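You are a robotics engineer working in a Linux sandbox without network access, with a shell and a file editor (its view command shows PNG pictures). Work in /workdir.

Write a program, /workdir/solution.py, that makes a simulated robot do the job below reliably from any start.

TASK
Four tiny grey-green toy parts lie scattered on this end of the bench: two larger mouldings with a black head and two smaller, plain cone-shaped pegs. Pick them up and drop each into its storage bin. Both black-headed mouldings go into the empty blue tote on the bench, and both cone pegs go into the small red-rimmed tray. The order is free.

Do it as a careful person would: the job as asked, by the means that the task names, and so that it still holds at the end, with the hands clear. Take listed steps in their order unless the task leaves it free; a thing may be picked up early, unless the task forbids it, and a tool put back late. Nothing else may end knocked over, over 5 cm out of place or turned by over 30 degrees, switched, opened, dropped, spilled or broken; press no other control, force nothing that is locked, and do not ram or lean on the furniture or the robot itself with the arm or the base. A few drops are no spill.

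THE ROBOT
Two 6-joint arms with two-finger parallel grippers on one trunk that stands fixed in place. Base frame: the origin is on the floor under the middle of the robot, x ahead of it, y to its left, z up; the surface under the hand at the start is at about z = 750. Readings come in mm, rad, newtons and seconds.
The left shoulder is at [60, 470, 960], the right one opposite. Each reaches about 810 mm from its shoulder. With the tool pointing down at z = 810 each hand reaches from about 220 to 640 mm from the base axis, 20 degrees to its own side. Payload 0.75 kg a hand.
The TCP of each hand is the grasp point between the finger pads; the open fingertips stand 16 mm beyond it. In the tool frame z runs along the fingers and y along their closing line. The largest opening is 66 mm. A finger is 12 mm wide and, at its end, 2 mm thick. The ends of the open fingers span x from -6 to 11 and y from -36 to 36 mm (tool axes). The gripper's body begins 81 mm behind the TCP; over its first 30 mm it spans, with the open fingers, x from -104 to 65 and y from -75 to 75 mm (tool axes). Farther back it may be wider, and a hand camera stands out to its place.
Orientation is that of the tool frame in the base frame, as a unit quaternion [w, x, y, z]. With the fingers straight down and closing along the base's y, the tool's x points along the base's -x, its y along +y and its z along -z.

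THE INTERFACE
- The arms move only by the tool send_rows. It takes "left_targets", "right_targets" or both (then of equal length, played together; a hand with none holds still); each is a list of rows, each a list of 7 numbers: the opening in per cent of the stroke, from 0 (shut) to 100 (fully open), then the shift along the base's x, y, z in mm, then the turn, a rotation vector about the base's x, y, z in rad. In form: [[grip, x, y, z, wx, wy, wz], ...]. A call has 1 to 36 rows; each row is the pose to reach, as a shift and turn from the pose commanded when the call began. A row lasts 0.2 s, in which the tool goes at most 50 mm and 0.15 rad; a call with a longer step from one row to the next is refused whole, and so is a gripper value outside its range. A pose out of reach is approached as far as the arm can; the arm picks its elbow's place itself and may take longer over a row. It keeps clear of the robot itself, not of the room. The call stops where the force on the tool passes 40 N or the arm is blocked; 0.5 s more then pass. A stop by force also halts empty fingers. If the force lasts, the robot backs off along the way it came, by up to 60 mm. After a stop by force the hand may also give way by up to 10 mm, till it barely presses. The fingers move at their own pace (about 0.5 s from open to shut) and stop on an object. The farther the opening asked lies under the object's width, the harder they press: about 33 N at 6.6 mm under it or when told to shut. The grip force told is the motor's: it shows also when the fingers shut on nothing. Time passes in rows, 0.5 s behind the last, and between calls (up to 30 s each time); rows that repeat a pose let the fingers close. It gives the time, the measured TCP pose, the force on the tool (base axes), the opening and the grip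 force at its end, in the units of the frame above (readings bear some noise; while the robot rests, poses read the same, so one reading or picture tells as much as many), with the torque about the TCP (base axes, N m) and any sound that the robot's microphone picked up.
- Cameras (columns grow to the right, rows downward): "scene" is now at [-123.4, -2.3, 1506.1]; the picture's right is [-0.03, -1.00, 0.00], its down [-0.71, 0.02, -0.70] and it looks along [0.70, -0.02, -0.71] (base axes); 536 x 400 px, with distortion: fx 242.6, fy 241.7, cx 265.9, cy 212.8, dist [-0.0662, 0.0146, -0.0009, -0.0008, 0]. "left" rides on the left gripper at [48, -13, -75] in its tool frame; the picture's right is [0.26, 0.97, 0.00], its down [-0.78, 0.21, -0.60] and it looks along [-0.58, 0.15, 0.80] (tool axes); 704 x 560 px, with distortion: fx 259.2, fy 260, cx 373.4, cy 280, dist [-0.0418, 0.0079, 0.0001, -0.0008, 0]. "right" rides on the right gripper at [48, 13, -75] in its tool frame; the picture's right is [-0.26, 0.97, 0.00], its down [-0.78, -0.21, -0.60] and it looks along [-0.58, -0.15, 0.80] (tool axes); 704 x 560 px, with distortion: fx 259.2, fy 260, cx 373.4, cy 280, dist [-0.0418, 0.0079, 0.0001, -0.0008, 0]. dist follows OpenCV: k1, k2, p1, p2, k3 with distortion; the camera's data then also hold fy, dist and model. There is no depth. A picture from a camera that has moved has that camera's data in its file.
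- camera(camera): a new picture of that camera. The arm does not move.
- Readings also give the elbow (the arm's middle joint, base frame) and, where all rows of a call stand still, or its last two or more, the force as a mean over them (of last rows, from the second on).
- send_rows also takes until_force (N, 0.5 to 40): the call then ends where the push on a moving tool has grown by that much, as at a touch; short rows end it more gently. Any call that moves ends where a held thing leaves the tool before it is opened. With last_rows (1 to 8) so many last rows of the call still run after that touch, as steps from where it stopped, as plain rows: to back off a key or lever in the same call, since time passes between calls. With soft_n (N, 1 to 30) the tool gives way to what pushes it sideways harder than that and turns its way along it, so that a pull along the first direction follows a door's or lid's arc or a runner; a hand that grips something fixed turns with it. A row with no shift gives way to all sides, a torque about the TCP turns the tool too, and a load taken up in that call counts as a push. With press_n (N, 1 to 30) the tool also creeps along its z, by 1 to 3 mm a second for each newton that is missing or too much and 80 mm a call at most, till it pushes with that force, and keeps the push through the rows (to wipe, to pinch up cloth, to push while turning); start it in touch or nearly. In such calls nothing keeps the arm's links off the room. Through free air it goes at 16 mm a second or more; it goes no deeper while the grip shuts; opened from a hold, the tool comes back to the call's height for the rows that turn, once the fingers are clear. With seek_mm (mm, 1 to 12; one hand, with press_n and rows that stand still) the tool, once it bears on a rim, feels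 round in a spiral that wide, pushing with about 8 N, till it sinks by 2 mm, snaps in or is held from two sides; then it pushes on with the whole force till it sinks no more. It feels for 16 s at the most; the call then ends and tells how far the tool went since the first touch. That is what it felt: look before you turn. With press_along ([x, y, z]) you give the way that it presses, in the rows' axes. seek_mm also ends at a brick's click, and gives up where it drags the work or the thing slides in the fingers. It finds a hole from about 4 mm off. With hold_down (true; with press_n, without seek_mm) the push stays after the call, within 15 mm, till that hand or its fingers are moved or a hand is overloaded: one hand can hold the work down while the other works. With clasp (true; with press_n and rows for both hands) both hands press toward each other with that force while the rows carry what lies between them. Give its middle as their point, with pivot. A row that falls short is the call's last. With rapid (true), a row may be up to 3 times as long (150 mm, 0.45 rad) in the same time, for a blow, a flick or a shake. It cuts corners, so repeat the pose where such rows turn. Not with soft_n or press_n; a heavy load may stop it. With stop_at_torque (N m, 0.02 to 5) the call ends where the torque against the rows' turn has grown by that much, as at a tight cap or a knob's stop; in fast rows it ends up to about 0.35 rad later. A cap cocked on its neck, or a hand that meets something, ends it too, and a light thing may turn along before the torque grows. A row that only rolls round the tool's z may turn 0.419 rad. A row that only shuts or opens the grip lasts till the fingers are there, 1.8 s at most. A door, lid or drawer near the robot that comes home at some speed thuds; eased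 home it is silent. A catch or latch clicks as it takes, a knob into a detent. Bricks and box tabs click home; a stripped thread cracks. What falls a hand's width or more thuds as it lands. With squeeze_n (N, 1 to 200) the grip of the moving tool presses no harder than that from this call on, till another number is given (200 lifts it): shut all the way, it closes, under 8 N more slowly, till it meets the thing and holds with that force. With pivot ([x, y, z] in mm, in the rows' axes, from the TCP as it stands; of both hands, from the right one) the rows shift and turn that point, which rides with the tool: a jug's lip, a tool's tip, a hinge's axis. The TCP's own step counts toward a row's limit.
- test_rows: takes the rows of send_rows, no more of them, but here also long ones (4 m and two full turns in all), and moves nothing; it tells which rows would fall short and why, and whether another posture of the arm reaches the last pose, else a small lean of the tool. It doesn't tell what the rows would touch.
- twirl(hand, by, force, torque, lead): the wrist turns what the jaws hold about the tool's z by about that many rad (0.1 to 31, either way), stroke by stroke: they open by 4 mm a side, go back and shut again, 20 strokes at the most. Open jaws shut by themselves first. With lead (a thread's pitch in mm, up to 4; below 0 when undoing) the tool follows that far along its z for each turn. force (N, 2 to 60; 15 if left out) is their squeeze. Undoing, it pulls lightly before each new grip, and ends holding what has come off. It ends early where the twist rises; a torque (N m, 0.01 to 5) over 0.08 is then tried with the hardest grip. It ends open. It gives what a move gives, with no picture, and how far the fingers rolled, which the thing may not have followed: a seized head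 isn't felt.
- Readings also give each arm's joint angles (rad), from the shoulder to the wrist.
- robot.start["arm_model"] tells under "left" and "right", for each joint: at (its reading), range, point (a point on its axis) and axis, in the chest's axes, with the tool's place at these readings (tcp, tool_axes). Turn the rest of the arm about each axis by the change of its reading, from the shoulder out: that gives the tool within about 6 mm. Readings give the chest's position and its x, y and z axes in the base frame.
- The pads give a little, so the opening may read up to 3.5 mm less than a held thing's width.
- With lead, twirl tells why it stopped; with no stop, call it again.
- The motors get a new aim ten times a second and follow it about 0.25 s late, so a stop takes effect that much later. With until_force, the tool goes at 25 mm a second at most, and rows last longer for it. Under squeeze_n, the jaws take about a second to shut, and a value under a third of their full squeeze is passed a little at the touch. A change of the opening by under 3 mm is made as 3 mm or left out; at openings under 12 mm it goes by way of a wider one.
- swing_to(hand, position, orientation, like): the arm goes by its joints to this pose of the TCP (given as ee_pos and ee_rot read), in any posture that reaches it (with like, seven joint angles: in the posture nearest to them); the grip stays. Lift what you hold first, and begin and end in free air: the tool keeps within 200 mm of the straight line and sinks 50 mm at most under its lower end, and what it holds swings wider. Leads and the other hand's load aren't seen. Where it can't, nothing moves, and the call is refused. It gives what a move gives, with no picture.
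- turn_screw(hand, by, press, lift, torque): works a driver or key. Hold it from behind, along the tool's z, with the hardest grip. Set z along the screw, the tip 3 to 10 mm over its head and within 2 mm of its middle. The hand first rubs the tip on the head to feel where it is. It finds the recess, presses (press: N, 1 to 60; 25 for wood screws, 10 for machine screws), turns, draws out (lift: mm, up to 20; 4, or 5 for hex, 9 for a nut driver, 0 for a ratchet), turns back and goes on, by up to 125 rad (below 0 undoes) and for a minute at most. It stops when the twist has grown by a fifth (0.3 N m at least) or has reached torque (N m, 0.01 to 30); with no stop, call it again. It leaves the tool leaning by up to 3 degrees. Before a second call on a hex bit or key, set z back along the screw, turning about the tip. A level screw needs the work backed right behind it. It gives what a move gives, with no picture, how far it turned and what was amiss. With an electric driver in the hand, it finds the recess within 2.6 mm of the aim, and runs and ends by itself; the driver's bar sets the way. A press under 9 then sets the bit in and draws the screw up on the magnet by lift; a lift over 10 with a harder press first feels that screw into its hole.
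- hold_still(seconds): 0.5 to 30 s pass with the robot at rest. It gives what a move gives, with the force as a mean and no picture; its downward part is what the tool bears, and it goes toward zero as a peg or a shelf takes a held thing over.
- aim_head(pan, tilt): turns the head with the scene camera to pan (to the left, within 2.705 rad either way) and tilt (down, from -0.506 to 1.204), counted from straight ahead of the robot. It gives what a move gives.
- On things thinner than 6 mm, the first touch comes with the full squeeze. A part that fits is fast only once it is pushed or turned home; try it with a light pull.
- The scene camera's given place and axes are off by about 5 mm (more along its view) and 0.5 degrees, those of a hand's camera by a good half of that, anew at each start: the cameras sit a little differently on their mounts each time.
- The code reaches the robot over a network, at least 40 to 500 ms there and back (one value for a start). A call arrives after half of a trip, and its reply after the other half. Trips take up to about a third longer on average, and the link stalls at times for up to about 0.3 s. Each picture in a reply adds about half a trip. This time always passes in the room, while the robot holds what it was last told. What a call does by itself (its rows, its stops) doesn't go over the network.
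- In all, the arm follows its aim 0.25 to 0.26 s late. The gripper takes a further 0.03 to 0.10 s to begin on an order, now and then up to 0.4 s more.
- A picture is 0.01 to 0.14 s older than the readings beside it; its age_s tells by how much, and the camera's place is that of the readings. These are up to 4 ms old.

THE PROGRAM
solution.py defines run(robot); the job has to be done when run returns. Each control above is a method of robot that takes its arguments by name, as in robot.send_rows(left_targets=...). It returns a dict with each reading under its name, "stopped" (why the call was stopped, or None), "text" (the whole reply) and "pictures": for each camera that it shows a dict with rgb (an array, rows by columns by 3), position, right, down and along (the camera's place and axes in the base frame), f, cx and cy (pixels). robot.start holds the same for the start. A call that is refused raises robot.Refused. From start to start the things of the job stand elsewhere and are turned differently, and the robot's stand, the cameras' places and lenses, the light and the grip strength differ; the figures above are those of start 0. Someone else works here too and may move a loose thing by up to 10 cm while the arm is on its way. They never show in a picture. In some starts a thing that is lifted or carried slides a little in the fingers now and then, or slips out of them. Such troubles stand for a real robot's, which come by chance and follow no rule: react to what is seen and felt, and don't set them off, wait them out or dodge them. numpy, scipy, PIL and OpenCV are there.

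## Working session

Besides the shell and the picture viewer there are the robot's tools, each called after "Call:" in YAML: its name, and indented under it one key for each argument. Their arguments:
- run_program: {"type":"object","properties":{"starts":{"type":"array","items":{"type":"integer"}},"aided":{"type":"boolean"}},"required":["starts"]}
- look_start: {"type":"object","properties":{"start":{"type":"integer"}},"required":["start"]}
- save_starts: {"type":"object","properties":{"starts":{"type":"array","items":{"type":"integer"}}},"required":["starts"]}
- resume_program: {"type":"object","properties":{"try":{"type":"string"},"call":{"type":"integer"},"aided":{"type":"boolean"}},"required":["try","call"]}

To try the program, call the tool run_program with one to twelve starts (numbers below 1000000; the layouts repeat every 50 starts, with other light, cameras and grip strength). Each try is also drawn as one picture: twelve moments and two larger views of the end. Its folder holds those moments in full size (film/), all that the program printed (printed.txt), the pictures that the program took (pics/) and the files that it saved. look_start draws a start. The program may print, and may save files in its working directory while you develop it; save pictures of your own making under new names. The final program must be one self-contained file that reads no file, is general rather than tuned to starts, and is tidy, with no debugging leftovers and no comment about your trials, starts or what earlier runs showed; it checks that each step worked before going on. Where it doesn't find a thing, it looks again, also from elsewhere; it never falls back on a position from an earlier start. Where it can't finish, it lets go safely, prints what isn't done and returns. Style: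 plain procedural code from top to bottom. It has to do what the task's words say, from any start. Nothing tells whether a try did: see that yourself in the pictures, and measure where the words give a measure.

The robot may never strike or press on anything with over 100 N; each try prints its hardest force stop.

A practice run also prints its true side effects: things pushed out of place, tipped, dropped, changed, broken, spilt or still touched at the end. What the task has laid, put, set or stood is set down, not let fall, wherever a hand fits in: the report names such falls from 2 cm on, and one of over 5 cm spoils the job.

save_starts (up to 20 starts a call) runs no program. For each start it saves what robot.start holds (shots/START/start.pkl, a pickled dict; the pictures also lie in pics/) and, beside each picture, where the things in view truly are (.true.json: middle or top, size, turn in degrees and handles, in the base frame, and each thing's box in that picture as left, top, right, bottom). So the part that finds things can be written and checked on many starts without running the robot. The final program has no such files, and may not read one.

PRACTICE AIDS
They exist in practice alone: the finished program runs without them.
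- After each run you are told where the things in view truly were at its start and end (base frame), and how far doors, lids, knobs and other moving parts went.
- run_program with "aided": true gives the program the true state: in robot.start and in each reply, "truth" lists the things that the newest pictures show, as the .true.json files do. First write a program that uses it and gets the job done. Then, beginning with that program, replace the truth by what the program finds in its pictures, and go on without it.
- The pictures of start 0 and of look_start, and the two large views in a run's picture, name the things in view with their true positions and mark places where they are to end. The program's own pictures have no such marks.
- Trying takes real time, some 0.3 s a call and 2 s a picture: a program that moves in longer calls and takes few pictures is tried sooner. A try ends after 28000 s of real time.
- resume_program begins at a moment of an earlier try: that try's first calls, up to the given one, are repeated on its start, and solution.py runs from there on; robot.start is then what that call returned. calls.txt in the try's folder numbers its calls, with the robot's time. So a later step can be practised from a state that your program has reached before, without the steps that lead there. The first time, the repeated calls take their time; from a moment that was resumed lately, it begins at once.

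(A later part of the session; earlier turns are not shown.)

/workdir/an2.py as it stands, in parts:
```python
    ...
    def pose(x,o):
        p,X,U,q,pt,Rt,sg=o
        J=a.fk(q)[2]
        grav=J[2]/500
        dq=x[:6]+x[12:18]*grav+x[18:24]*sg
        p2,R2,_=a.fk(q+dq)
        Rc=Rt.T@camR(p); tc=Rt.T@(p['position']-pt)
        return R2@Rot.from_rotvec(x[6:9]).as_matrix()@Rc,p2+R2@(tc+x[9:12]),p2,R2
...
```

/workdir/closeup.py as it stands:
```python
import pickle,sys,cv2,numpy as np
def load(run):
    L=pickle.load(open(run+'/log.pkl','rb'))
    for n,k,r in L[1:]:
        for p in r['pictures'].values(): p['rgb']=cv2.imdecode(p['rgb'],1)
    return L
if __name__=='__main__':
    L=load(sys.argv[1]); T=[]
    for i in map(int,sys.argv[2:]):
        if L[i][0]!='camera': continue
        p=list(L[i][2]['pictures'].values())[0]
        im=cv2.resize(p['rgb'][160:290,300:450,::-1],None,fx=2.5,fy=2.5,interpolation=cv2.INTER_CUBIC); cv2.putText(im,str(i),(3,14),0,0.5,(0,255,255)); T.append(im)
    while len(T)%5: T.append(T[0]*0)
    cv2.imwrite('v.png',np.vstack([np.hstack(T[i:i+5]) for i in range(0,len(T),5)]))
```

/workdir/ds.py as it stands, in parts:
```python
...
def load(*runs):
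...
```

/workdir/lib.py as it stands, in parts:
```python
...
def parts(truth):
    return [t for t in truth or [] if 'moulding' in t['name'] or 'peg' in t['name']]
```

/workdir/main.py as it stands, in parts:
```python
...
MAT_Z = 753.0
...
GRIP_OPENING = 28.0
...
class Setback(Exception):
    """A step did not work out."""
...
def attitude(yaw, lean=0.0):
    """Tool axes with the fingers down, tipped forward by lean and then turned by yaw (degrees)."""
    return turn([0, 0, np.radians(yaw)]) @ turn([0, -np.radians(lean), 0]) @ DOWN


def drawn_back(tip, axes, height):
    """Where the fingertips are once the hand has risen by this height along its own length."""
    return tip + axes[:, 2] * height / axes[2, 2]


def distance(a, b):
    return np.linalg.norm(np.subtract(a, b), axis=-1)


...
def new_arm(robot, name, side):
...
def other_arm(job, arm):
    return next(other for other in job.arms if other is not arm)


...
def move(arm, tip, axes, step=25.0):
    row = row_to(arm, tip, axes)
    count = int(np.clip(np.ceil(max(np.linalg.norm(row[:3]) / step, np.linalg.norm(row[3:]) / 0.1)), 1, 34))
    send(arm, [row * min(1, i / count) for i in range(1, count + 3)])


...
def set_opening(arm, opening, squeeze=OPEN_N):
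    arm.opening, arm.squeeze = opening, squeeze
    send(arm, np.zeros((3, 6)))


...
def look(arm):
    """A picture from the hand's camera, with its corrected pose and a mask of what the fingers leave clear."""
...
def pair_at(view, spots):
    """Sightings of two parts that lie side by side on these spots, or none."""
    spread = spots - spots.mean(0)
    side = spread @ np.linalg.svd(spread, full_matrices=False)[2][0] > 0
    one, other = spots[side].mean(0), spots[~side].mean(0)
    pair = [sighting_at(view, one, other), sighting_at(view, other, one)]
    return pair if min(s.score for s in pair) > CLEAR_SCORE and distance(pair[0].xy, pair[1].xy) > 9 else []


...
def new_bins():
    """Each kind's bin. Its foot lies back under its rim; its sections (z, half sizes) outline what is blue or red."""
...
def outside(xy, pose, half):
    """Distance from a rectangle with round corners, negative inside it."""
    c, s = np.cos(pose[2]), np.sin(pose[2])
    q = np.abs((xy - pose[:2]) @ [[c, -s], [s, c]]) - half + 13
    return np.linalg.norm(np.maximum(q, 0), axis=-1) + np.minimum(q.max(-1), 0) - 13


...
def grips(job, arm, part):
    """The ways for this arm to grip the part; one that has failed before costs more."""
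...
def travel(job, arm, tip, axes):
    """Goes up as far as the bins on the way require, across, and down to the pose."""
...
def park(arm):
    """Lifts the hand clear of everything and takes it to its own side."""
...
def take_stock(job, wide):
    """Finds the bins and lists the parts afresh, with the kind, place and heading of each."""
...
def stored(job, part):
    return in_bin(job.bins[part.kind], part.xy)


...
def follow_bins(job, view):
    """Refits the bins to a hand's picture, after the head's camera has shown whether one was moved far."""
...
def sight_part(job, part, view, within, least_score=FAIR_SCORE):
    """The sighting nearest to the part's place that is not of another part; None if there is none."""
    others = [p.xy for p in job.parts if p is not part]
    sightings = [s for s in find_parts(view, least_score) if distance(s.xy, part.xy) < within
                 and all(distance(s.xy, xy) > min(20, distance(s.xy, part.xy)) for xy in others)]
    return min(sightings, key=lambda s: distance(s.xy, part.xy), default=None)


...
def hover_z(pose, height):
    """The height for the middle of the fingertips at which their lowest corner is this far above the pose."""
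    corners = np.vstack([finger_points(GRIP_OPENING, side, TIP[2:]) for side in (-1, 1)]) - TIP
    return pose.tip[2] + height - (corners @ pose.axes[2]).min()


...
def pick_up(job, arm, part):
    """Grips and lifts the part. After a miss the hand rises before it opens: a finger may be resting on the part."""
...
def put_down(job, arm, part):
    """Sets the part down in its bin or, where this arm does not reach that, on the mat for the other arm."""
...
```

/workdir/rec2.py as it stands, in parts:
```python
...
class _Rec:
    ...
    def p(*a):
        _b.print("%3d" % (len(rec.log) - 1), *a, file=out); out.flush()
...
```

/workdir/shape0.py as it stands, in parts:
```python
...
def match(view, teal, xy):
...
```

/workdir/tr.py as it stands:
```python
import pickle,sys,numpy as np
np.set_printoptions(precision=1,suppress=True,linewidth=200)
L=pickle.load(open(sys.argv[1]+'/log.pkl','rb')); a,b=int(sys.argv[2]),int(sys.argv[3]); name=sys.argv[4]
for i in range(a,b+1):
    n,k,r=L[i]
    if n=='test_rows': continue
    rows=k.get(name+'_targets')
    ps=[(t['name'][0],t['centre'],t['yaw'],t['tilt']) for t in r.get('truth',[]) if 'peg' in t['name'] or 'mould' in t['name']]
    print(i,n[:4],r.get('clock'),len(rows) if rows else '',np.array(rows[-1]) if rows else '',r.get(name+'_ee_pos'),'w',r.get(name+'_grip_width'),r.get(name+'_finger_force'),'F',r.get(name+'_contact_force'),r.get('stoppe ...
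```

```bash
cd /workdir && python3 - <<'E'
s=open('main.py').read()
def rep(a,b,n=1):
    global s
    assert s.count(a)==n,(s.count(a),a); s=s.replace(a,b)
rep('''    spread = spots - spots.mean(0)
''','''    if len(spots) < 20:
        return []
    spread = spots - spots.mean(0)
''')
open('main.py','w').write(s)
E
cat > exp12.py <<'E'

def run(robot):
    job = SimpleNamespace(robot=robot, arms=[new_arm(robot, "left", 1), new_arm(robot, "right", -1)], bins=new_bins(), parts=[], head=SimpleNamespace(robot=robot, name="scene", cast=(0, 0)))
    take_stock(job, False)
    rng = np.random.default_rng(int(job.parts[0].xy[0]))
    for kind, arm, ds in (("moulding", job.arms[1], (-10, -4, 0, 3, 6, None)), ("peg", job.arms[0], (-14, -9, -5, -2, -7, None))):
        park(other_arm(job, arm)); box = job.bins[kind]
        part = sorted([p for p in job.parts if p.kind == kind], key=lambda p: -p.xy[1] * arm.side)[0]
        for d in ds:
            dbg("FETCH", part.kind, part.xy, arm.name); dbg("!! rim gap %.0f" % outside(part.xy, box.pose, box.half))
            try:
                part.failed_axes = []
                pick_up(job, arm, part)
                if d is None:
                    put_down(job, arm, part); break
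                axes = attitude(rng.uniform(-10, 10), 30)
                y = box.pose[1] + 35 * arm.side
                travel(job, arm, drawn_back(np.array([box.pose[0] - box.half[0] + d, y, MAT_Z]), axes, 95), axes)
                follow_bins(job, look(arm))
                end = SimpleNamespace(tip=np.array([box.pose[0] - box.half[0] + d + 3, y, MAT_Z]), axes=axes)
                for h in (50, 25, 10, 4, 3): move(arm, drawn_back(np.r_[end.tip[:2], hover_z(end, 3)], axes, h - 3), axes, 8)
                set_opening(arm, GRIP_OPENING); part.xy = end.tip[:2]
                robot.hold_still(seconds=0.5)
                travel(job, arm, drawn_back(end.tip, axes, 95), axes)
                s = sight_part(job, part, look(arm), 130)
                if s is None: raise Setback("lost")
                part.xy, part.fits = s.xy, s.fits
            except (Setback, robot.Refused) as e:
                dbg("!! FAIL", e)
                set_opening(arm, GRIP_OPENING)
                take_stock(job, False); park(other_arm(job, arm))
                mine = [p for p in job.parts if p.kind == kind and not stored(job, p) and grips(job, arm, p)]
                if not mine: break
                part = min(mine, key=lambda p: distance(p.xy, part.xy))
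E
cat main.py exp12.py rec2.py > solution.py; python3 t13.py | awk 'NR%6==0'
```

```text
5 | [476. -79.] | mR g1/r28/l-0 e5/z0 | mR g1/r20/l8 e5/z0 | pL g0/r24/l-0 e4/z0 | pL g0/r40/l-0 e4/z0
11 | [526. -79.] | mR g10/r19/l36 e7/z8 | mR g0/r39/l-0 e7/z8 | pL g0/r24/l-0 e4/z0 | pL g0/r41/l-0 e4/z0
17 | [526. -29.] | mR g2/r43/l30 e9/z16 | mR g2/r28/l15 e9/z16 | pL g0/r24/l-0 e4/z0 | pL g0/r41/l-0 e4/z0
23 | [576. -29.] | mR g3/r19/l22 e15/z24 | mR g0/r66/l-0 e15/z24 | pL g0/r24/l-0 e4/z0 | pL g0/r41/l-0 e4/z0
29 | [526. -79.] | mR g1/r22/l8 e7/z8 | mR g0/r41/l-0 e7/z8 | pL g0/r24/l-0 e4/z0 | pL g0/r41/l-0 e4/z0
35 | [476. -79.] | mR g1/r31/l15 e5/z0 | mR g0/r28/l-0 e5/z0 | pL g0/r24/l-0 e4/z0 | pL g0/r40/l-0 e4/z0
```

Call:
run_program:
  starts: [66,75]
  aided: true

```text
start 66: the program ran to its end; ended at 1047 s after 751 calls; force stops 0; side effects: red tray was pushed out of place; peg is still touched; picture: runs/024_start66/film.png
truly, at the start (base frame, mm): black-headed moulding middle [402.0, 84.0, 757.0], turned 43.0 degrees; empty blue tote middle [576.0, -79.0, 786.0], turned -90.0 degrees; black-headed moulding middle [354.0, -66.0, 757.0], turned 45.0 degrees; cone peg middle [373.0, 180.0, 755.0], turned -90.0 degrees; small red tray middle [551.0, 212.0, 763.0], turned -90.0 degrees; cone peg middle [358.0, 254.0, 755.0], turned -20.0 degrees; red stop button of the right fume booth middle [508.0, 548.0, 985.0], slid to -0.0 (shut 0.0, open 4.0); green start button of the right fume booth middle [508.0, 554.0, 898.0], slid to -0.0 (shut 0.0, open 4.0); fan speed knob of the right fume booth middle [505.0, 548.0, 820.0], turned to 0.0 degrees (shut 0.0, open 120.0)
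truly, at the end (base frame, mm): empty blue tote middle [605.0, -73.0, 786.0], turned -87.0 degrees; small red tray middle [427.0, 303.0, 764.0], turned 13.0 degrees; green start button of the right fume booth middle [508.0, 554.0, 898.0], slid to -0.0 (shut 0.0, open 4.0); fan speed knob of the right fume booth middle [505.0, 548.0, 820.0], turned to 0.0 degrees (shut 0.0, open 120.0)
truly, parts that move: red stop button of the right fume booth slides from 0 (shut) to 4 (open) mm: -0 at the start, -0 to -0 on the way, -0 at the end; green start button of the right fume booth slides from 0 (shut) to 4 (open) mm: -0 at the start, -0 to -0 on the way, -0 at the end; fan speed knob of the right fume booth turns from 0 (shut) to 120 (open) degrees: 0 at the start, 0 to 0 on the way, 0 at the end

start 75: the program ran to its end; ended at 829 s after 651 calls; force stops 0; side effects: none; picture: runs/024_start75/film.png
truly, at the start (base frame, mm): black-headed moulding middle [241.0, -2.0, 757.0], turned 12.0 degrees; empty blue tote middle [476.0, -79.0, 786.0], turned -90.0 degrees; black-headed moulding middle [240.0, -132.0, 757.0], turned 26.0 degrees; cone peg middle [273.0, 180.0, 755.0], turned -90.0 degrees; small red tray middle [451.0, 212.0, 763.0], turned -90.0 degrees; cone peg middle [258.0, 254.0, 755.0], turned -20.0 degrees; red stop button of the right fume booth middle [408.0, 548.0, 985.0], slid to -0.0 (shut 0.0, open 4.0); green start button of the right fume booth middle [408.0, 554.0, 898.0], slid to -0.0 (shut 0.0, open 4.0); fan speed knob of the right fume booth middle [405.0, 548.0, 820.0], turned to 0.0 degrees (shut 0.0, open 120.0)
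truly, at the end (base frame, mm): empty blue tote middle [506.0, -77.0, 784.0], turned -91.0 degrees; small red tray middle [480.0, 217.0, 761.0], turned -90.0 degrees; cone peg middle [422.0, 250.0, 752.0], turned -90.0 degrees; red stop button of the right fume booth middle [408.0, 548.0, 985.0], slid to -0.0 (shut 0.0, open 4.0); green start button of the right fume booth middle [408.0, 554.0, 898.0], slid to -0.0 (shut 0.0, open 4.0); fan speed knob of the right fume booth middle [405.0, 548.0, 820.0], turned to 0.0 degrees (shut 0.0, open 120.0); steel paint mask with 4 windows middle [375.0, 710.0, 759.0], turned -90.0 degrees
truly, parts that move: red stop button of the right fume booth slides from 0 (shut) to 4 (open) mm: -0 at the start, -0 to -0 on the way, -0 at the end; green start button of the right fume booth slides from 0 (shut) to 4 (open) mm: -0 at the start, -0 to -0 on the way, -0 at the end; fan speed knob of the right fume booth turns from 0 (shut) to 120 (open) degrees: 0 at the start, 0 to 0 on the way, 0 at the end
```

```bash
cd /workdir; python3 brief.py runs/024_* | cut -c1-330; cat > mv2.py <<'E'
import pickle,sys,numpy as np
for run in sys.argv[1:]:
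    L=pickle.load(open(run+'/log.pkl','rb')); last={}; out=[]
    for i,(n,k,r) in enumerate(L):
        for t in r.get('truth',[]):
            if 'tote' in t['name'] or 'tray' in t['name']:
                p=np.r_[t['centre'],t['yaw']]; nm=t['name'][-4:]
                if nm in last and abs(p-last[nm]).max()>=2: out.append('%d %s %s'%(i,nm,(p-last[nm]).astype(int))); last[nm]=p
                last.setdefault(nm,p)
    print(run,*out,sep=' | ')
    print('placings at',[i for i,(n,k,r) in enumerate(L) if n=='hold_still'])
E
python3 mv2.py runs/024_*
```

```text
== runs/024_start66
PART22 p(368,183)-0.09 p(351,257)-0.08 m(354,-69)0.06 m(403,85)0.10
22 m R !!rim gap 122 | (355,-67) y50 l-0 bT(0.97) 1.6,-0.7 z756.1 shut 12.3/12.5 r12.6
65 m R !!rim gap 6 | (477,-113) y0 l36 bT(0.93) -1.4,1.4 z762.8 shut 13.4/15.1 !!FAIL stopped in row 3 (right hand): the held thing left the tool; the 
PART123 p(368,184)-0.10 p(351,257)-0.08 m(403,88)0.10 m(379,-85)0.10
123 m R !!rim gap 99 | (378,-85) y-50 l-0 bT(0.98) -0.3,2.7 z759.5 shut 12.6/12.4 r12.6
169 m R !!rim gap -6 | (488,-112) y0 l36 | (492,-111) y0 l36 bT(0.88) 0.7,-0.7 z761.2 shut 28.0/12.6 e28.0 e28.0 e28.0 e28.0 e28.0 e12.6 r12.6
229 m R !!rim gap -3 | (500,-105) y5 l36 bT(0.89) -0.4,0.1 z760.8 shut 28.3/12.4 e28.3 e28.0 e28.0 e28.0 e28.0 e28.0 r11.8
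286 m R !!rim gap 9 | (498,-135) y5 l30 bT(0.90) -1.0,1.0 z760.0 shut 12.0/12.8 r12.0 END rel z786 w12.0
329 p L !!rim gap 138 | (351,257) y-20 l-0 bT(0.98) 4.5,1.4 z753.3 | (351,258) y-20 l-0 bT(0.98) -0.2,0.2 z753.0 shut 11.8/13.1 r11.8 | (353,267) y-20 l-0 bT(0.98) 1.6,-0.3 z753.1 shut 13.2/13.1 r13.2
446 p L !!rim gap 13 | (474,254) y6 l24 bT(0.92) 0.3,0.2 z754.6 shut 10.1/13.3 r11.5 | (478,262) y45 l-0 | (480,262) y1 l24 | (478,262) y45 l-0 bT(0.90) 0.4,0.4 z755.0 shut 10.4/13.0 r10.4 | (488,266) y-90 l-0 !!FAIL it is no longer where it was
PART576 p(484,264)-0.12 p(367,183)-0.10 m(403,86)0.09 m(585,-147)0.17*
578 p L !!rim gap 8 | (486,264) y-90 l-0 | (485,263) y-90 l-0 bT(0.95) -0.8,1.3 z757.2 shut 7.3/5.4 e7.3 e7.3 e7.3 e7.3 e7.3 r7.3 !!FAIL lost
PART664 p(368,185)-0.09 m(402,86)0.12 m(584,-146)0.16*
665 p L !!rim gap 49 | (366,184) y-90 l-0 bT(0.98) 0.8,-0.4 z754.1 shut 12.0/13.1 r12.0 !!FAIL it is no longer where it was
PART748 m(403,86)0.12 m(584,-146)0.16*
== runs/024_start75
PART21 p(270,173)-0.11 p(257,248)-0.10 m(233,1)0.08 m(236,-128)0.10
21 m R !!rim gap 135 | (236,-128) y15 l-0 bT(0.97) -1.1,0.1 z753.8 shut 12.6/12.6 r12.6
64 m R !!rim gap 8 | (367,-107) y0 l36 bT(0.86) 0.4,-0.8 z759.1 shut 12.6/14.4 r12.6
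109 m R !!rim gap 2 | (374,-104) y0 l36 bT(0.87) -0.7,1.0 z760.0 shut 12.8/14.4 e12.2 r12.2
154 m R !!rim gap -1 | (380,-103) y0 l36 bT(0.89) -0.0,-0.0 z760.8 shut 12.9/14.4 e11.7 r11.6
200 m R !!rim gap -4 | (388,-101) y0 l36 bT(0.89) -1.4,-0.9 z761.7 shut 12.6/14.8 e11.9 r11.9
248 m R !!rim gap -4 | (399,-100) y0 l36 bT(0.90) -1.3,0.3 z761.8 shut 12.8/14.8 e11.9 r11.9 END rel z764 w12.1
293 p L !!rim gap 124 | (256,247) y-20 l-0 bT(0.98) 0.6,-1.1 z756.0 shut 13.3/13.1 r13.3
340 p L !!rim gap 9 | (386,244) y-1 l22 bT(0.93) -0.6,-1.5 z758.7 shut 13.1/13.2 r13.1
389 p L !!rim gap 10 | (385,233) y-1 l22 bT(0.94) 0.4,-1.7 z758.2 shut 12.4/13.2 r12.2 | (384,239) y0 l22 bT(0.94) -0.7,-1.6 z757.6 shut 5.1/5.1 r4.9
470 p L !!rim gap -0 | (392,237) y-25 l-0 | (389,237) y-5 l-20 !!FAIL it is no longer where it was
PART512 p(390,238)-0.18 p(266,177)-0.12 m(228,4)0.09 m(517,-141)0.16*
514 p L !!rim gap -6 | (392,239) y30 l22 | (393,238) y25 l22 bT(0.94) -0.3,0.4 z756.3 shut 16.0/5.7 e16.0 e16.0 e12.4 e12.2 e12.2 r6.3
567 p L !!rim gap -1 | (418,244) y40 l22 | (416,239) y-90 l-0 | (417,244) y40 l15 bT(0.91) 1.2,0.7 z755.7 shut 14.5/13.2 r11.4 END !!FAIL it is not in the fingers
PART649 p(413,244)-0.13 p(268,176)-0.12 m(230,-0)0.08 m(516,-141)0.16*
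runs/024_start66 | 160 tote [3 1 0 1] | 161 tote [4 1 0 1] | 163 tote [2 0 0 0] | 188 tote [2 1 0 0] | 220 tote [3 0 0 0] | 221 tote [4 2 0 2] | 277 tote [6 0 0 0] | 278 tote [3 0 0 0] | 280 tote [ 2  1  0 -1] | 606 tray [-2  1  0  0] | 609 tray [-4  2  1  1] | 610 tray [-2  0 -1 -1] | 614 tray [-2  0  1  0] | 615 tray [-4  2  3 -1] | 616 tray [ 1  2 26 -1] | 617 tray [-89  71 -29  99] | 623 tray [12 -2  5  0] | 624 tray [ 2 -6 26  3] | 625 tray [ 0 -1  0  4] | 626 tray [ -5  14 -31  -1] | 628 tray [-31   8   0   0]
placings at [60, 164, 224, 281, 442, 627]
runs/024_start75 | 146 tote [4 0 0 0] | 191 tote [6 1 0 0] | 192 tote [5 0 0 0] | 238 tote [3 0 0 0] | 239 tote [7 0 0 0] | 240 tote [ 4  0 -2  0] | 242 tote [2 1 0 0] | 464 tray [2 0 0 0] | 529 tray [ 4  0  1 -2] | 531 tray [-1  0  7  0] | 532 tray [ 4  5 10  1] | 533 tray [-7  0 11 -1] | 534 tray [ 2 -2  3  2] | 535 tray [-2 -1  1  0] | 536 tray [-2  0  1  0] | 537 tray [ 30   0 -36   0] | 608 tray [ 2 -1  0  1] | 612 tray [-2  0  0  0] | 614 tray [-4  3  1 -1] | 616 tray [ 3  1 -1  0]
placings at [59, 104, 149, 195, 243, 336, 385, 466, 563]
```

```bash
cd /workdir && python3 - <<'E'
import pickle,numpy as np
L=pickle.load(open('runs/024_start66/log.pkl','rb')); last=None
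for i in list(range(606,634))+list(range(690,len(L))):
    n,k,r=L[i]
    if 'truth' not in r: continue
    s=[(t['centre'],t['tilt'],t['yaw']) for t in r['truth'] if 'peg' in t['name']]
    if s!=last: print(i,n[:4],np.round(r.get('left_ee_pos',[0])),r.get('left_grip_width'),r.get('left_finger_force'),np.round(r.get('left_contact_force',[0])),s)
    last=s
print([i for i in range(625,len(L)) if L[i][0]=='camera' and 'left' in L[i][2]['pictures']])
E
grep -v "joints\|   step\|   bin" runs/024_start66/trace.txt | awk '$1>=685 && $1<=712' | cut -c1-120
```

```text
606 send [492. 254. 774.] 26.9 0.3 [-7.  3.  3.] [([495.0, 260.0, 760.0], 180, -122.0)]
609 send [492. 254. 774.] 7.3 2.1 [ 8. -4.  2.] [([490.0, 260.0, 760.0], 175, -90.0)]
610 send [490. 255. 774.] 7.3 1.7 [-9.  4. -1.] [([489.0, 261.0, 761.0], 175, -90.0)]
611 send [490. 255. 774.] 7.3 2.0 [-7.  4. -2.] [([489.0, 261.0, 761.0], 177, -90.0)]
612 send [490. 255. 775.] 7.3 1.6 [-12.   6.  -1.] [([489.0, 261.0, 762.0], 178, -90.0)]
614 send [489. 256. 776.] 7.3 1.8 [-7.  2. -3.] [([488.0, 261.0, 762.0], 178, -91.0)]
615 send [486. 258. 782.] 7.3 1.6 [ -0.  -0. -10.] [([484.0, 264.0, 769.0], 179, -91.0)]
616 send [488. 257. 828.] 7.3 2.2 [ -1.   0. -10.] [([487.0, 263.0, 813.0], 167, -91.0)]
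617 send [435. 240. 874.] 3.9 0.1 [12. -9. -6.] [([22.0, -91.0, 145.0], 38, -44.0)]
618 send [422. 241. 864.] 3.9 0.0 [ 10. -12.  -5.] [([15.0, -116.0, 143.0], 77, 95.0)]
619 came [0] None None [0] []
690 send [373. 172. 770.] 26.9 0.1 [-5.  6.  1.] [([373.0, 180.0, 755.0], 82, -90.0)]
702 send [369. 172. 770.] 18.2 0.0 [ 1. -2.  4.] [([372.0, 180.0, 755.0], 82, -90.0)]
704 send [369. 173. 770.] 18.2 0.5 [ 0. -2.  2.] [([372.0, 180.0, 755.0], 82, -89.0)]
705 send [369. 174. 770.] 12.0 0.1 [ 5. -6.  4.] [([369.0, 180.0, 750.0], 90, -93.0)]
711 came [0] None None [0] []
[631, 644, 648, 650, 653, 655, 669, 673, 675, 677, 691, 711, 725, 728, 730, 733, 736]
690    touch [  0.5  -0.8 754.1] 1.25
691    blob [246.9 191. ] d 147 m 0.77 235 p 0.59 50 s 0.56 10 
691    blob [252.1 196.4] d 143 m 0.87 320 p 0.78 305 s 0.69 15 half
691    blob [367.2 184.6] d 99 m 0.80 30 p 0.98 0 s 0.86 85 
691 between True 0.8 -0.4 z 754.1
704    touch [ -3.7   2.1 754. ] 1.4
704 narrowed 18.2
705 shut 12.0 want 13.1 2.45
706 risen 12.0 756.5554498825729
712    blob [157.8 170.6] d 281 m 0.51 95 p 0.36 80 s 0.34 10 
712    blob [157.5 156.1] d 284 m 0.73 260 p 0.55 15 s 0.54 25 half
712    blob [158.9 174. ] d 278 m 0.77 130 p 0.58 30 s 0.59 10 half
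712    blob [397.8  88.9] d 233 m 0.99 40 p 0.86 120 s 0.79 95 
712 !! FAIL it is no longer where it was
```

```bash
cd /workdir && cat > census.py <<'E'
import pickle,numpy as np,re,glob,sys,collections
from scipy.spatial.transform import Rotation
np.set_printoptions(precision=1,suppress=True,linewidth=220)
rows=[]
for run in sys.argv[1:]:
    try: L=pickle.load(open(run+'/log.pkl','rb')); tr=open(run+'/trace.txt').read().split('\n')
    except Exception: continue
    cond=''
    for j,l in enumerate(tr):
        if 'TRIAL' in l: cond=' '.join(l.split()[3:])
        m=re.match(r'\s*(\d+) shut',l)
        if not m: continue
        i=int(m.group(1)); name='left' if 'left_targets' in L[i][1] else 'right'; r=L[i][2]
        if 'truth' not in r: continue
        p=np.array(r[name+'_ee_pos']); w,x,y,z=r[name+'_ee_rot']; A=Rotation.from_quat([x,y,z,w]).as_matrix()
        ps=[t for t in L[i-1][2]['truth'] if 'peg' in t['name']]
        if not ps: continue
        t0=min(ps,key=lambda t:np.linalg.norm(t['centre']-p))
        if np.linalg.norm(t0['centre']-p)>35 or not 70<t0['tilt']<95: continue
        others=[t['centre'] for t in ps if t is not t0]
        c=[t for t in r['truth'] if 'peg' in t['name'] and t['centre'] not in others]; u=min(c,key=lambda t:np.linalg.norm(t['centre']-p))
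        d=np.linalg.norm(np.subtract(u['centre'],t0['centre'])); f=r[name+'_finger_force']; w=r[name+'_grip_width']
        out='tunnel' if u['centre'][2]<752 and d<40 else 'jump' if d>45 else 'stall' if w>15 else 'held' if (f>0.8 and d<9 and 60<u['tilt']<96) else 'overturned' if (f>0.8 and d<9 and w>11.5) else 'upright' if u['tilt']>165 and d<15 else 'other'
        rows.append(dict(run=run,i=i,cond=cond,out=out,d=d,tilt=u['tilt'],f=f,w=w,sq=L[i][1].get('squeeze_n'),tg=L[i][1][name+'_targets'][-1][0]*.66))
if __name__=='__main__':
    C=collections.defaultdict(collections.Counter)
    for r in rows: C[(r['run'][5:8],r['cond'],r['sq'],round(r['tg']/3)*3)][r['out']]+=1
    for k in C: print(k,sum(C[k].values()),dict(C[k]))
E
python3 census.py runs/01[0-8]* runs/024*; cat exp9.py | head -3; ls exp*.py
```

```text
('010', '', 7, 0) 9 {'held': 3, 'upright': 2, 'other': 1, 'jump': 1, 'overturned': 2}
('011', '', 7, 0) 7 {'upright': 1, 'overturned': 4, 'jump': 1, 'held': 1}
('012', '1', 1, 0) 9 {'held': 2, 'overturned': 2, 'stall': 4, 'other': 1}
('012', '2', 2, 0) 9 {'overturned': 4, 'held': 1, 'stall': 2, 'upright': 2}
('012', '3', 3, 0) 10 {'upright': 3, 'held': 2, 'other': 1, 'overturned': 4}
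('012', '4.5', 4.5, 0) 10 {'other': 2, 'held': 1, 'stall': 1, 'overturned': 3, 'upright': 3}
('013', '', 2, 6) 10 {'upright': 2, 'held': 1, 'other': 1, 'overturned': 6}
('014', '1 0', 1, 6) 15 {'overturned': 5, 'stall': 4, 'held': 3, 'upright': 2, 'other': 1}
('014', '1 90', 1, 6) 12 {'stall': 1, 'held': 7, 'other': 4}
('014', '1.4 0', 1.4, 6) 7 {'overturned': 5, 'held': 2}
('014', '1.4 90', 1.4, 6) 9 {'stall': 1, 'held': 5, 'other': 3}
('014', '1 90', 1, 3) 1 {'held': 1}
('015', '2 9', 2, 6) 24 {'held': 23, 'other': 1}
('015', '2 14', 2, 6) 35 {'other': 27, 'held': 8}
('015', '2 5', 2, 6) 12 {'held': 10, 'other': 1, 'overturned': 1}
('016', '2 0', 2, 12) 20 {'overturned': 12, 'held': 5, 'jump': 1, 'upright': 2}
('016', '2 2', 2, 12) 17 {'held': 11, 'other': 2, 'upright': 1, 'overturned': 3}
('016', '2 4', 2, 12) 20 {'held': 18, 'other': 2}
('017', '90 -5.3', 2, 9) 16 {'held': 5, 'other': 8, 'jump': 2, 'stall': 1}
('017', '70 -3.8', 2, 9) 12 {'other': 5, 'stall': 1, 'held': 6}
('017', '90 -3.8', 2, 9) 19 {'other': 12, 'held': 7}
('017', '90 -5.3', 2, 6) 3 {'other': 3}
('017', '70 -3.8', 2, 6) 1 {'held': 1}
('017', '90 -3.8', 2, 6) 4 {'jump': 2, 'held': 1, 'other': 1}
('018', '2 3', 2, 12) 33 {'overturned': 3, 'upright': 3, 'held': 24, 'other': 3}
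('018', '2 5', 2, 12) 28 {'held': 26, 'tunnel': 1, 'other': 1}
('024', '', 2, 12) 8 {'other': 1, 'overturned': 2, 'held': 3, 'tunnel': 1, 'upright': 1}

N = 44; CONDS = [(90, -5.3), (70, -3.8), (90, -3.8)]
def run(robot):
exp1.py
exp10.py
exp11.py
exp12.py
exp2.py
exp3.py
exp4.py
exp5.py
exp6.py
exp7.py
exp8.py
exp9.py
```

```bash
cd /workdir && python3 cl4.py runs/015_* | grep "\[2 9\]\|\[2 5\]" | cut -c1-130; python3 cl4.py runs/016_* | grep "\[2 4\]" | cut -c1-130
```

```text
17 48 [2 9] c tilt 82 tw 1>1 f 3.1 dz 0 -1.0 -1.4 | 82/13.1 82/8.3 open d=2 z755
17 240 [2 5] c tilt 82 tw 1>3 f 3.3 dz 2 1.0 -0.4 | 73/13.3 74/13.3 78/13.3 open d=12 z755
17 274 [2 9] c tilt 82 tw 3>2 f 22.3 dz 0 -0.8 1.5 | 79/7.9 82/7.0 open d=5 z755
17 304 [2 9] c tilt 82 tw 3>3 f 28.1 dz 0 1.7 -0.5 | 79/7.9 82/7.9 open d=5 z755
17 417 [2 5] c tilt 82 tw 0>0 f 4.0 dz 0 -0.1 1.8 | 83/13.0 81/13.0 91/13.0 87/13.0 88/13.0 open d=6 z755
17 453 [2 9] c tilt 82 tw -1>1 f 1.1 dz 0 0.4 -0.3 | 81/13.1 88/13.1 open d=2 z755
17 487 [2 9] c tilt 82 tw 5>3 f 1.6 dz 0 1.6 -0.4 | 80/12.8 82/6.7 open d=5 z755
17 513 [2 9] c tilt 82 tw 2>2 f 4.0 dz 0 1.6 0.8 | 82/13.0 79/13.0 88/13.0 87/13.0 open d=4 z755
17 689 [2 5] c tilt 82 tw 2>1 f 3.4 dz 0 0.2 0.1 | 79/12.8 86/12.8 84/12.8 open d=6 z755
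17 725 [2 9] c tilt 82 tw 4>1 f 2.9 dz 0 -2.4 -0.0 | 80/11.0 82/7.4 open d=6 z755
17 749 [2 9] c tilt 82 tw 3>2 f 4.2 dz 0 2.3 0.0 | 82/13.0 82/7.7 open d=6 z755
17 780 [2 9] c tilt 82 tw 1>1 f 1.2 dz 0 0.1 -0.6 | 82/13.1 82/7.4 open d=7 z755
17 940 [2 5] c tilt 82 tw 3>-41 f 0.0 dz 1 -0.8 -0.9 | 72/7.9 open d=3 z755
17 970 [2 5] c tilt 82 tw 4>-64 f 6.1 dz 1 0.0 0.2 | 77/6.8 77/7.6 open d=406 z342
t4 49 [2 9] c tilt 82 tw 0>1 f 4.3 dz 0 1.0 1.2 | 81/12.9 82/7.4 open d=3 z755
t4 196 [2 5] c tilt 82 tw 1>0 f 2.6 dz 0 -0.2 -0.7 | 84/13.3 88/13.3 89/13.3 88/13.3 open d=6 z759
t4 231 [2 9] c tilt 82 tw 0>1 f 4.1 dz 0 0.5 -0.0 | 82/7.4 82/6.2 open d=4 z755
t4 256 [2 9] c tilt 82 tw 1>1 f 3.8 dz 0 1.0 0.3 | 82/12.9 82/7.4 open d=6 z755
t4 286 [2 9] c tilt 82 tw 1>1 f 4.5 dz 0 0.4 -0.7 | 80/12.9 87/12.9 88/12.9 open d=15 z755
t4 461 [2 5] c tilt 82 tw 2>1 f 4.0 dz 0 0.4 1.0 | 84/12.9 82/12.9 93/12.9 89/12.9 open d=3 z755
t4 495 [2 9] c tilt 82 tw -2>0 f 4.1 dz 0 -0.1 0.5 | 82/12.9 82/7.4 open d=5 z755
t4 528 [2 9] c tilt 82 tw 1>1 f 2.8 dz 0 0.8 -0.5 | 82/13.3 82/6.6 open d=6 z755
t4 589 [2 5] c tilt 82 tw 1>1 f 2.8 dz 0 -0.4 -0.2 | 84/13.3 85/13.3 89/13.3 88/13.3 89/13.3 open d=6 z755
t4 651 [2 9] c tilt 82 tw 2>1 f 3.9 dz 0 0.2 1.1 | 82/12.9 82/7.4 open d=8 z755
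t4 713 [2 5] c tilt 82 tw 1>1 f 4.2 dz 1 0.0 0.5 | 82/12.9 83/12.9 87/12.9 86/12.9 88/12.9 open d=5 z755
t4 745 [2 9] c tilt 82 tw 3>1 f 1.1 dz 1 -0.3 -0.0 | 82/13.3 83/13.3 90/13.3 91/13.3 open d=4 z755
t4 780 [2 9] c tilt 82 tw 1>1 f 4.0 dz 0 -0.7 -0.4 | 82/12.9 82/7.4 open d=4 z755
t4 896 [2 5] c tilt 82 tw 2>1 f 4.4 dz 2 -0.8 -0.1 | 97/12.9 98/12.9 101/12.9 103/12.9 102/12.9 open d=7 z755
t4 930 [2 9] c tilt 82 tw 1>0 f 4.1 dz 0 1.2 0.1 | 81/12.9 82/7.8 open d=3 z755
t4 964 [2 9] c tilt 82 tw -0>1 f 3.7 dz 0 -1.2 0.2 | 82/12.9 82/8.2 open d=2 z755
t4 1084 [2 5] c tilt 82 tw 0>1 f 1.1 dz 0 -0.7 -0.3 | 83/13.3 85/13.3 88/13.3 89/13.3 open d=4 z755
t4 1117 [2 9] c tilt 82 tw 2>2 f 0.5 dz 0 0.1 0.3 | 82/8.2 open d=7 z755
t4 1142 [2 9] c tilt 82 tw 2>-0 f 3.9 dz 0 -0.7 0.0 | 80/12.5 81/12.5 87/12.5 174/6.2 open d=310 z2
t4 1199 [2 9] c tilt 82 tw -6>-1 f 25.7 dz 0 0.4 -1.0 | 78/8.2 76/7.8 82/8.2 open d=67 z755
t4 1265 [2 5] c tilt 82 tw 2>2 f 4.1 dz 1 -1.8 -0.1 | 80/12.9 81/12.9 84/12.9 85/12.9 open d=3 z755
t4 1300 [2 9] c tilt 82 tw 3>2 f 29.0 dz 0 -1.4 -0.3 | 81/7.8
17 118 [2 4] c tilt 82 tw 1>2 f 3.9 dz 0 0.0 -0.1 | 82/13.0 81/13.0 88/13.0 86/13.0 open d=17 z755
17 222 [2 4] c tilt 82 tw -1>0 f 2.6 dz 0 2.0 0.6 | 82/13.1 87/13.1 86/13.1 open d=23 z755
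17 330 [2 4] c tilt 82 tw -2>3 f 3.4 dz 1 -0.9 1.3 | 83/13.1 84/13.1 85/13.1 87/13.1 open d=16 z755
17 430 [2 4] c tilt 82 tw 3>2 f 3.2 dz 0 -0.6 1.5 | 83/13.1 84/13.1 86/13.1 87/13.1 open d=9 z755
17 528 [2 4] c tilt 82 tw 5>2 f 2.7 dz 1 -1.6 -0.6 | 89/13.1 88/13.1 92/13.1 94/13.1 93/13.1 open d=13 z755
17 658 [2 4] c tilt 82 tw 2>2 f 3.6 dz 0 -0.8 0.5 | 81/12.2 82/11.2 open d=5 z755
17 749 [2 4] c tilt 82 tw 1>2 f 3.7 dz 1 0.1 -0.0 | 86/13.0 89/13.0 90/13.0 open d=12 z755
t4 120 [2 4] c tilt 82 tw 2>1 f 3.8 dz 0 0.6 0.6 | 82/12.9 88/13.3 85/13.3 86/13.3 open d=12 z755
t4 250 [2 4] c tilt 82 tw -1>-3 f 2.7 dz 1 -0.7 1.4 | 88/13.3 89/13.3 90/13.3 93/13.3 92/13.3 open d=10 z757
t4 384 [2 4] c tilt 82 tw 1>1 f 2.6 dz 0 -0.3 0.1 | 84/13.3 86/13.3 88/13.3 open d=3 z755
t4 485 [2 4] c tilt 82 tw 3>1 f 3.8 dz 0 -0.1 -0.1 | 84/12.9 83/12.9 89/12.9 88/12.9 open d=12 z755
t4 584 [2 4] c tilt 82 tw 2>1 f 3.7 dz 0 0.2 -0.2 | 82/12.9 82/11.7 open d=77 z755
t4 705 [2 4] c tilt 82 tw -0>2 f 0.2 dz 0 0.1 0.7 | 82/10.1 open d=4 z755
t4 732 [2 4] c tilt 82 tw 2>1 f 2.9 dz 0 -2.1 1.1 | 84/13.3 82/13.3 open d=12 z755
t4 862 [2 4] c tilt 82 tw -1>2 f 2.9 dz 1 -0.4 -0.2 | 82/13.3 81/13.3 82/11.3 open d=72 z755
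t4 956 [2 4] c tilt 82 tw 2>69 f 0.1 dz 1 -0.9 0.2 | 78/11.3 open d=6 z756
t4 988 [2 4] c tilt 78 tw -10>-3 f 2.7 dz 1 -1.6 1.1 | 86/13.3 85/13.3 92/13.3 91/13.3 open d=4 z755
t4 1084 [2 4] c tilt 82 tw 0>0 f 3.7 dz 0 -1.0 -0.0 | 83/12.9 88/12.9 86/12.9 87/12.9 open d=11 z755
t4 1219 [2 4] c tilt 82 tw -1>1 f 1.6 dz 0 0.3 1.0 | 81/12.1 82/11.7 open d=5 z755
t4 1246 [2 4] c tilt 82 tw 1>1 f 3.8 dz 1 -0.6 0.1 | 82/12.9 84/12.9 87/12.9 open d=11 z755
```

```bash
cd /workdir && grep "step\|touch\|narrowed\|shut" runs/024_start66/trace.txt | awk '($1>=676 && $1<=706)||($1>=355&&$1<=400)' | awk '{printf "%s ",$0; if ($2=="touch"||$2=="shut") print ""}' | sed 's/  */ /g; s/step //g'; python3 tr.py runs/024_start66 698 706 left | cut -c1-150; python3 closeup.py runs/024_start66 677 691 $(grep between runs/024_start66/trace.txt | awk '$1>340&&$1<440{print $1}')
```

```text
368 [ -0.4 1.1 767.4] 5.5 369 [ -0.3 1.3 766. ] 6.21 370 [ -1.9 0.9 762.2] 5.97 371 [ 1.4 -1.4 761.6] 5.45 372 [ -1.3 0.3 759.2] 4.53 373 [ -1.4 2. 756.4] 5.45 374 [ 0.7 0.3 754.3] 5.59 375 [ 0.1 -2.2 753.3] 5.93 376 [ 0.2 -2.1 753. ] 10.14 379 touch [ -0.4 -0.1 753. ] 2.13 
382 [ 0.1 -0.1 752.9] 5.81 383 [ 0.3 -0.3 752.6] 10.84 387 touch [ 0.2 -0.1 752.8] -0.23 
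387 narrowed 17.9 388 shut 11.8 want 13.1 -0.9 
678 [ -0.1 -1.4 767.2] 5.74 679 [ -1.3 -0.4 764.3] 5.64 680 [ -0.8 0.6 762.5] 5.68 681 [ -1. 1.1 760.6] 5.7 682 [ -1.9 3. 756.3] 4.89 683 [ 0.2 1.1 755.1] 5.36 684 [ 1. 0.2 753.9] 8.61 685 [ 1.2 0.1 753.8] 13.04 690 touch [ 0.5 -0.8 754.1] 1.25 
693 [ 0.1 -0.2 754.5] 2.85 694 [ 0.7 -0.9 754.1] 4.21 695 [ 1.8 -2. 753.7] 5.4 696 [ 1.6 -1.9 753.5] 6.61 697 [ 1. -1.7 753.7] 6.81 698 [ 0.9 -1.7 753.6] 9.13 704 touch [ -3.7 2.1 754. ] 1.4 
704 narrowed 18.2 705 shut 12.0 want 13.1 2.45 
698 send 958.1 3 [26.7 -0.8  1.6 -2.1  0.   0.   0. ] [372.9, 169.2, 769.9] w 18.5 1.9 F [2.0, -2.8, 9.3] None  [('b', [402.0, 84.0, 757.0], 43.0, 0),
699 send 959.4 3 [26.7  0.   0.   1.5  0.   0.   0. ] [373.0, 169.2, 769.9] w 18.5 1.5 F [1.5, -2.1, 8.7] None  [('b', [402.0, 84.0, 757.0], 43.0, 0),
700 send 960.6 3 [26.7  0.   0.   1.5  0.   0.   0. ] [373.0, 169.2, 770.0] w 18.5 1.3 F [1.8, -3.7, 6.7] None  [('b', [402.0, 84.0, 757.0], 43.0, 0),
701 send 961.9 3 [26.7  0.   0.   1.5  0.   0.   0. ] [372.4, 169.5, 770.1] w 18.5 2.3 F [3.2, -4.1, 5.1] None  [('b', [402.0, 84.0, 757.0], 43.0, 0),
702 send 963.1 3 [26.7  0.   0.   1.5  0.   0.   0. ] [369.2, 172.3, 770.0] w 18.2 0.0 F [1.0, -1.5, 3.8] None  [('b', [402.0, 84.0, 757.0], 43.0, 0),
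703 send 964.4 3 [26.7  0.   0.   1.5  0.   0.   0. ] [369.2, 172.4, 770.0] w 18.2 0.6 F [-1.0, -0.2, 2.1] None  [('b', [402.0, 84.0, 757.0], 43.0, 0)
704 send 965.8 3 [26.7  0.   0.   1.5  0.   0.   0. ] [368.7, 172.7, 770.0] w 18.2 0.5 F [0.0, -1.9, 1.7] None  [('b', [402.0, 84.0, 757.0], 43.0, 0),
705 send 967.2 3 [17.1  0.   0.   0.   0.   0.   0. ] [368.6, 174.0, 769.9] w 12.0 0.1 F [4.7, -5.8, 4.3] None  [('b', [402.0, 84.0, 757.0], 43.0, 0),
706 send 969.1 6 [17.1  1.   0.5 18.  -0.   0.   0. ] [363.3, 180.2, 772.1] w 12.0 0.1 F [1.6, -2.1, -9.1] None  [('b', [402.0, 84.0, 757.0], 43.0, 0)
```

View /workdir/v.png

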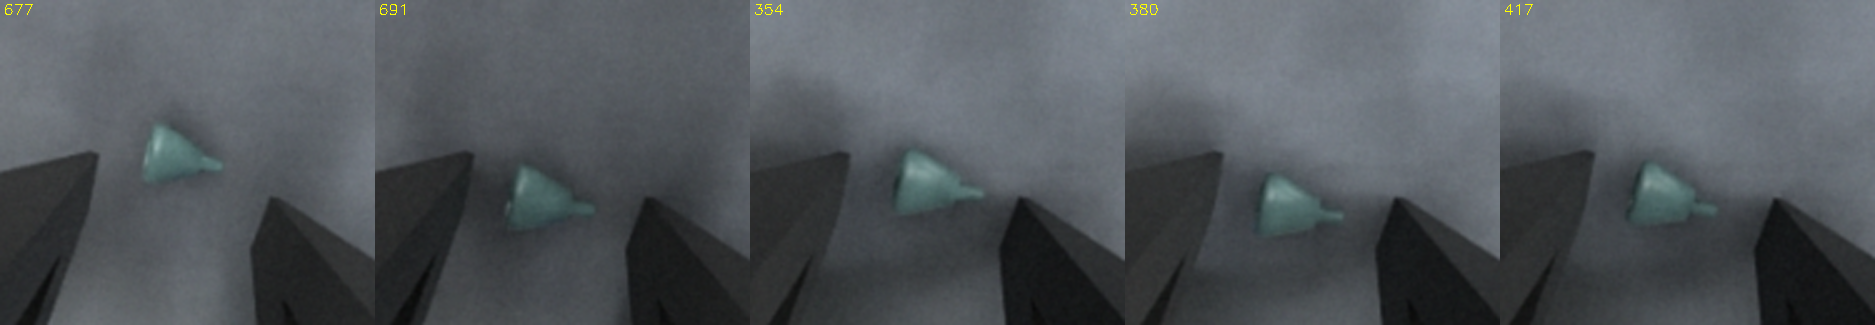

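```bash
cd /workdir && cat > census2.py <<'E'
import sys; from census import *
out=[]; cache={}
for r in rows:
    if r['run'] not in cache: cache={r['run']:(pickle.load(open(r['run']+'/log.pkl','rb')),open(r['run']+'/trace.txt').read().split('\n'))}
    L,tr=cache[r['run']]; i=r['i']; name='left'
    b=[l.split() for l in tr if ' between ' in l and int(l.split()[0])<i][-1]; j=int(b[0])-1
    p0=np.array(L[j][2][name+'_ee_pos']); p1=np.array(L[i][2][name+'_ee_pos']); pm=np.array(L[i-1][2][name+'_ee_pos']); w,x,y,z=L[j][2][name+'_ee_rot']; A=Rotation.from_quat([x,y,z,w]).as_matrix()
    d=A.T@(p1-p0); d0=A.T@(pm-p0)
    zs=[L[k][2][name+'_ee_pos'][2] for k in range(j-8,i) if L[k][0]=='send_rows']
    dip=r['cond'].split()[-1] if r['cond'] else '3'
    out.append((dip,r['out'],float(b[3])-d[0],float(b[4])-d[1],np.linalg.norm((p1-pm)[:2]),p1[2]-min(zs),L[i-1][2][name+'_contact_force'][2],r['tilt'],r['run'][5:],i))
for o in sorted(out,key=lambda o:(o[0],o[2])):
    if o[1]!='held': print('dip %s %-10s across %5.1f along %5.1f slide %.1f lift %.1f Fz %4.1f tilt %d %s %d'%o)
for dip in '02345':
    H=np.array([o[2:7] for o in out if o[0]==dip and o[1]=='held'])
    if len(H): print(dip,'held',len(H),'across',np.sort(H[:,0]),'\n    slide',np.percentile(H[:,2],[50,90]),'lift',np.percentile(H[:,3],[10,50,90]))
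E
python3 census2.py runs/016* runs/018* runs/024*
```

```text
Traceback (most recent call last):
  File "/workdir/census2.py", line 7, in <module>
    p0=np.array(L[j][2][name+'_ee_pos']); p1=np.array(L[i][2][name+'_ee_pos']); pm=np.array(L[i-1][2][name+'_ee_pos']); w,x,y,z=L[j][2][name+'_ee_rot']; A=Rotation.from_quat([x,y,z,w]).as_matrix()
                                                                                            ~~~~~~~~~^^^^^^^^^^^^^^^^
KeyError: 'left_ee_pos'
```

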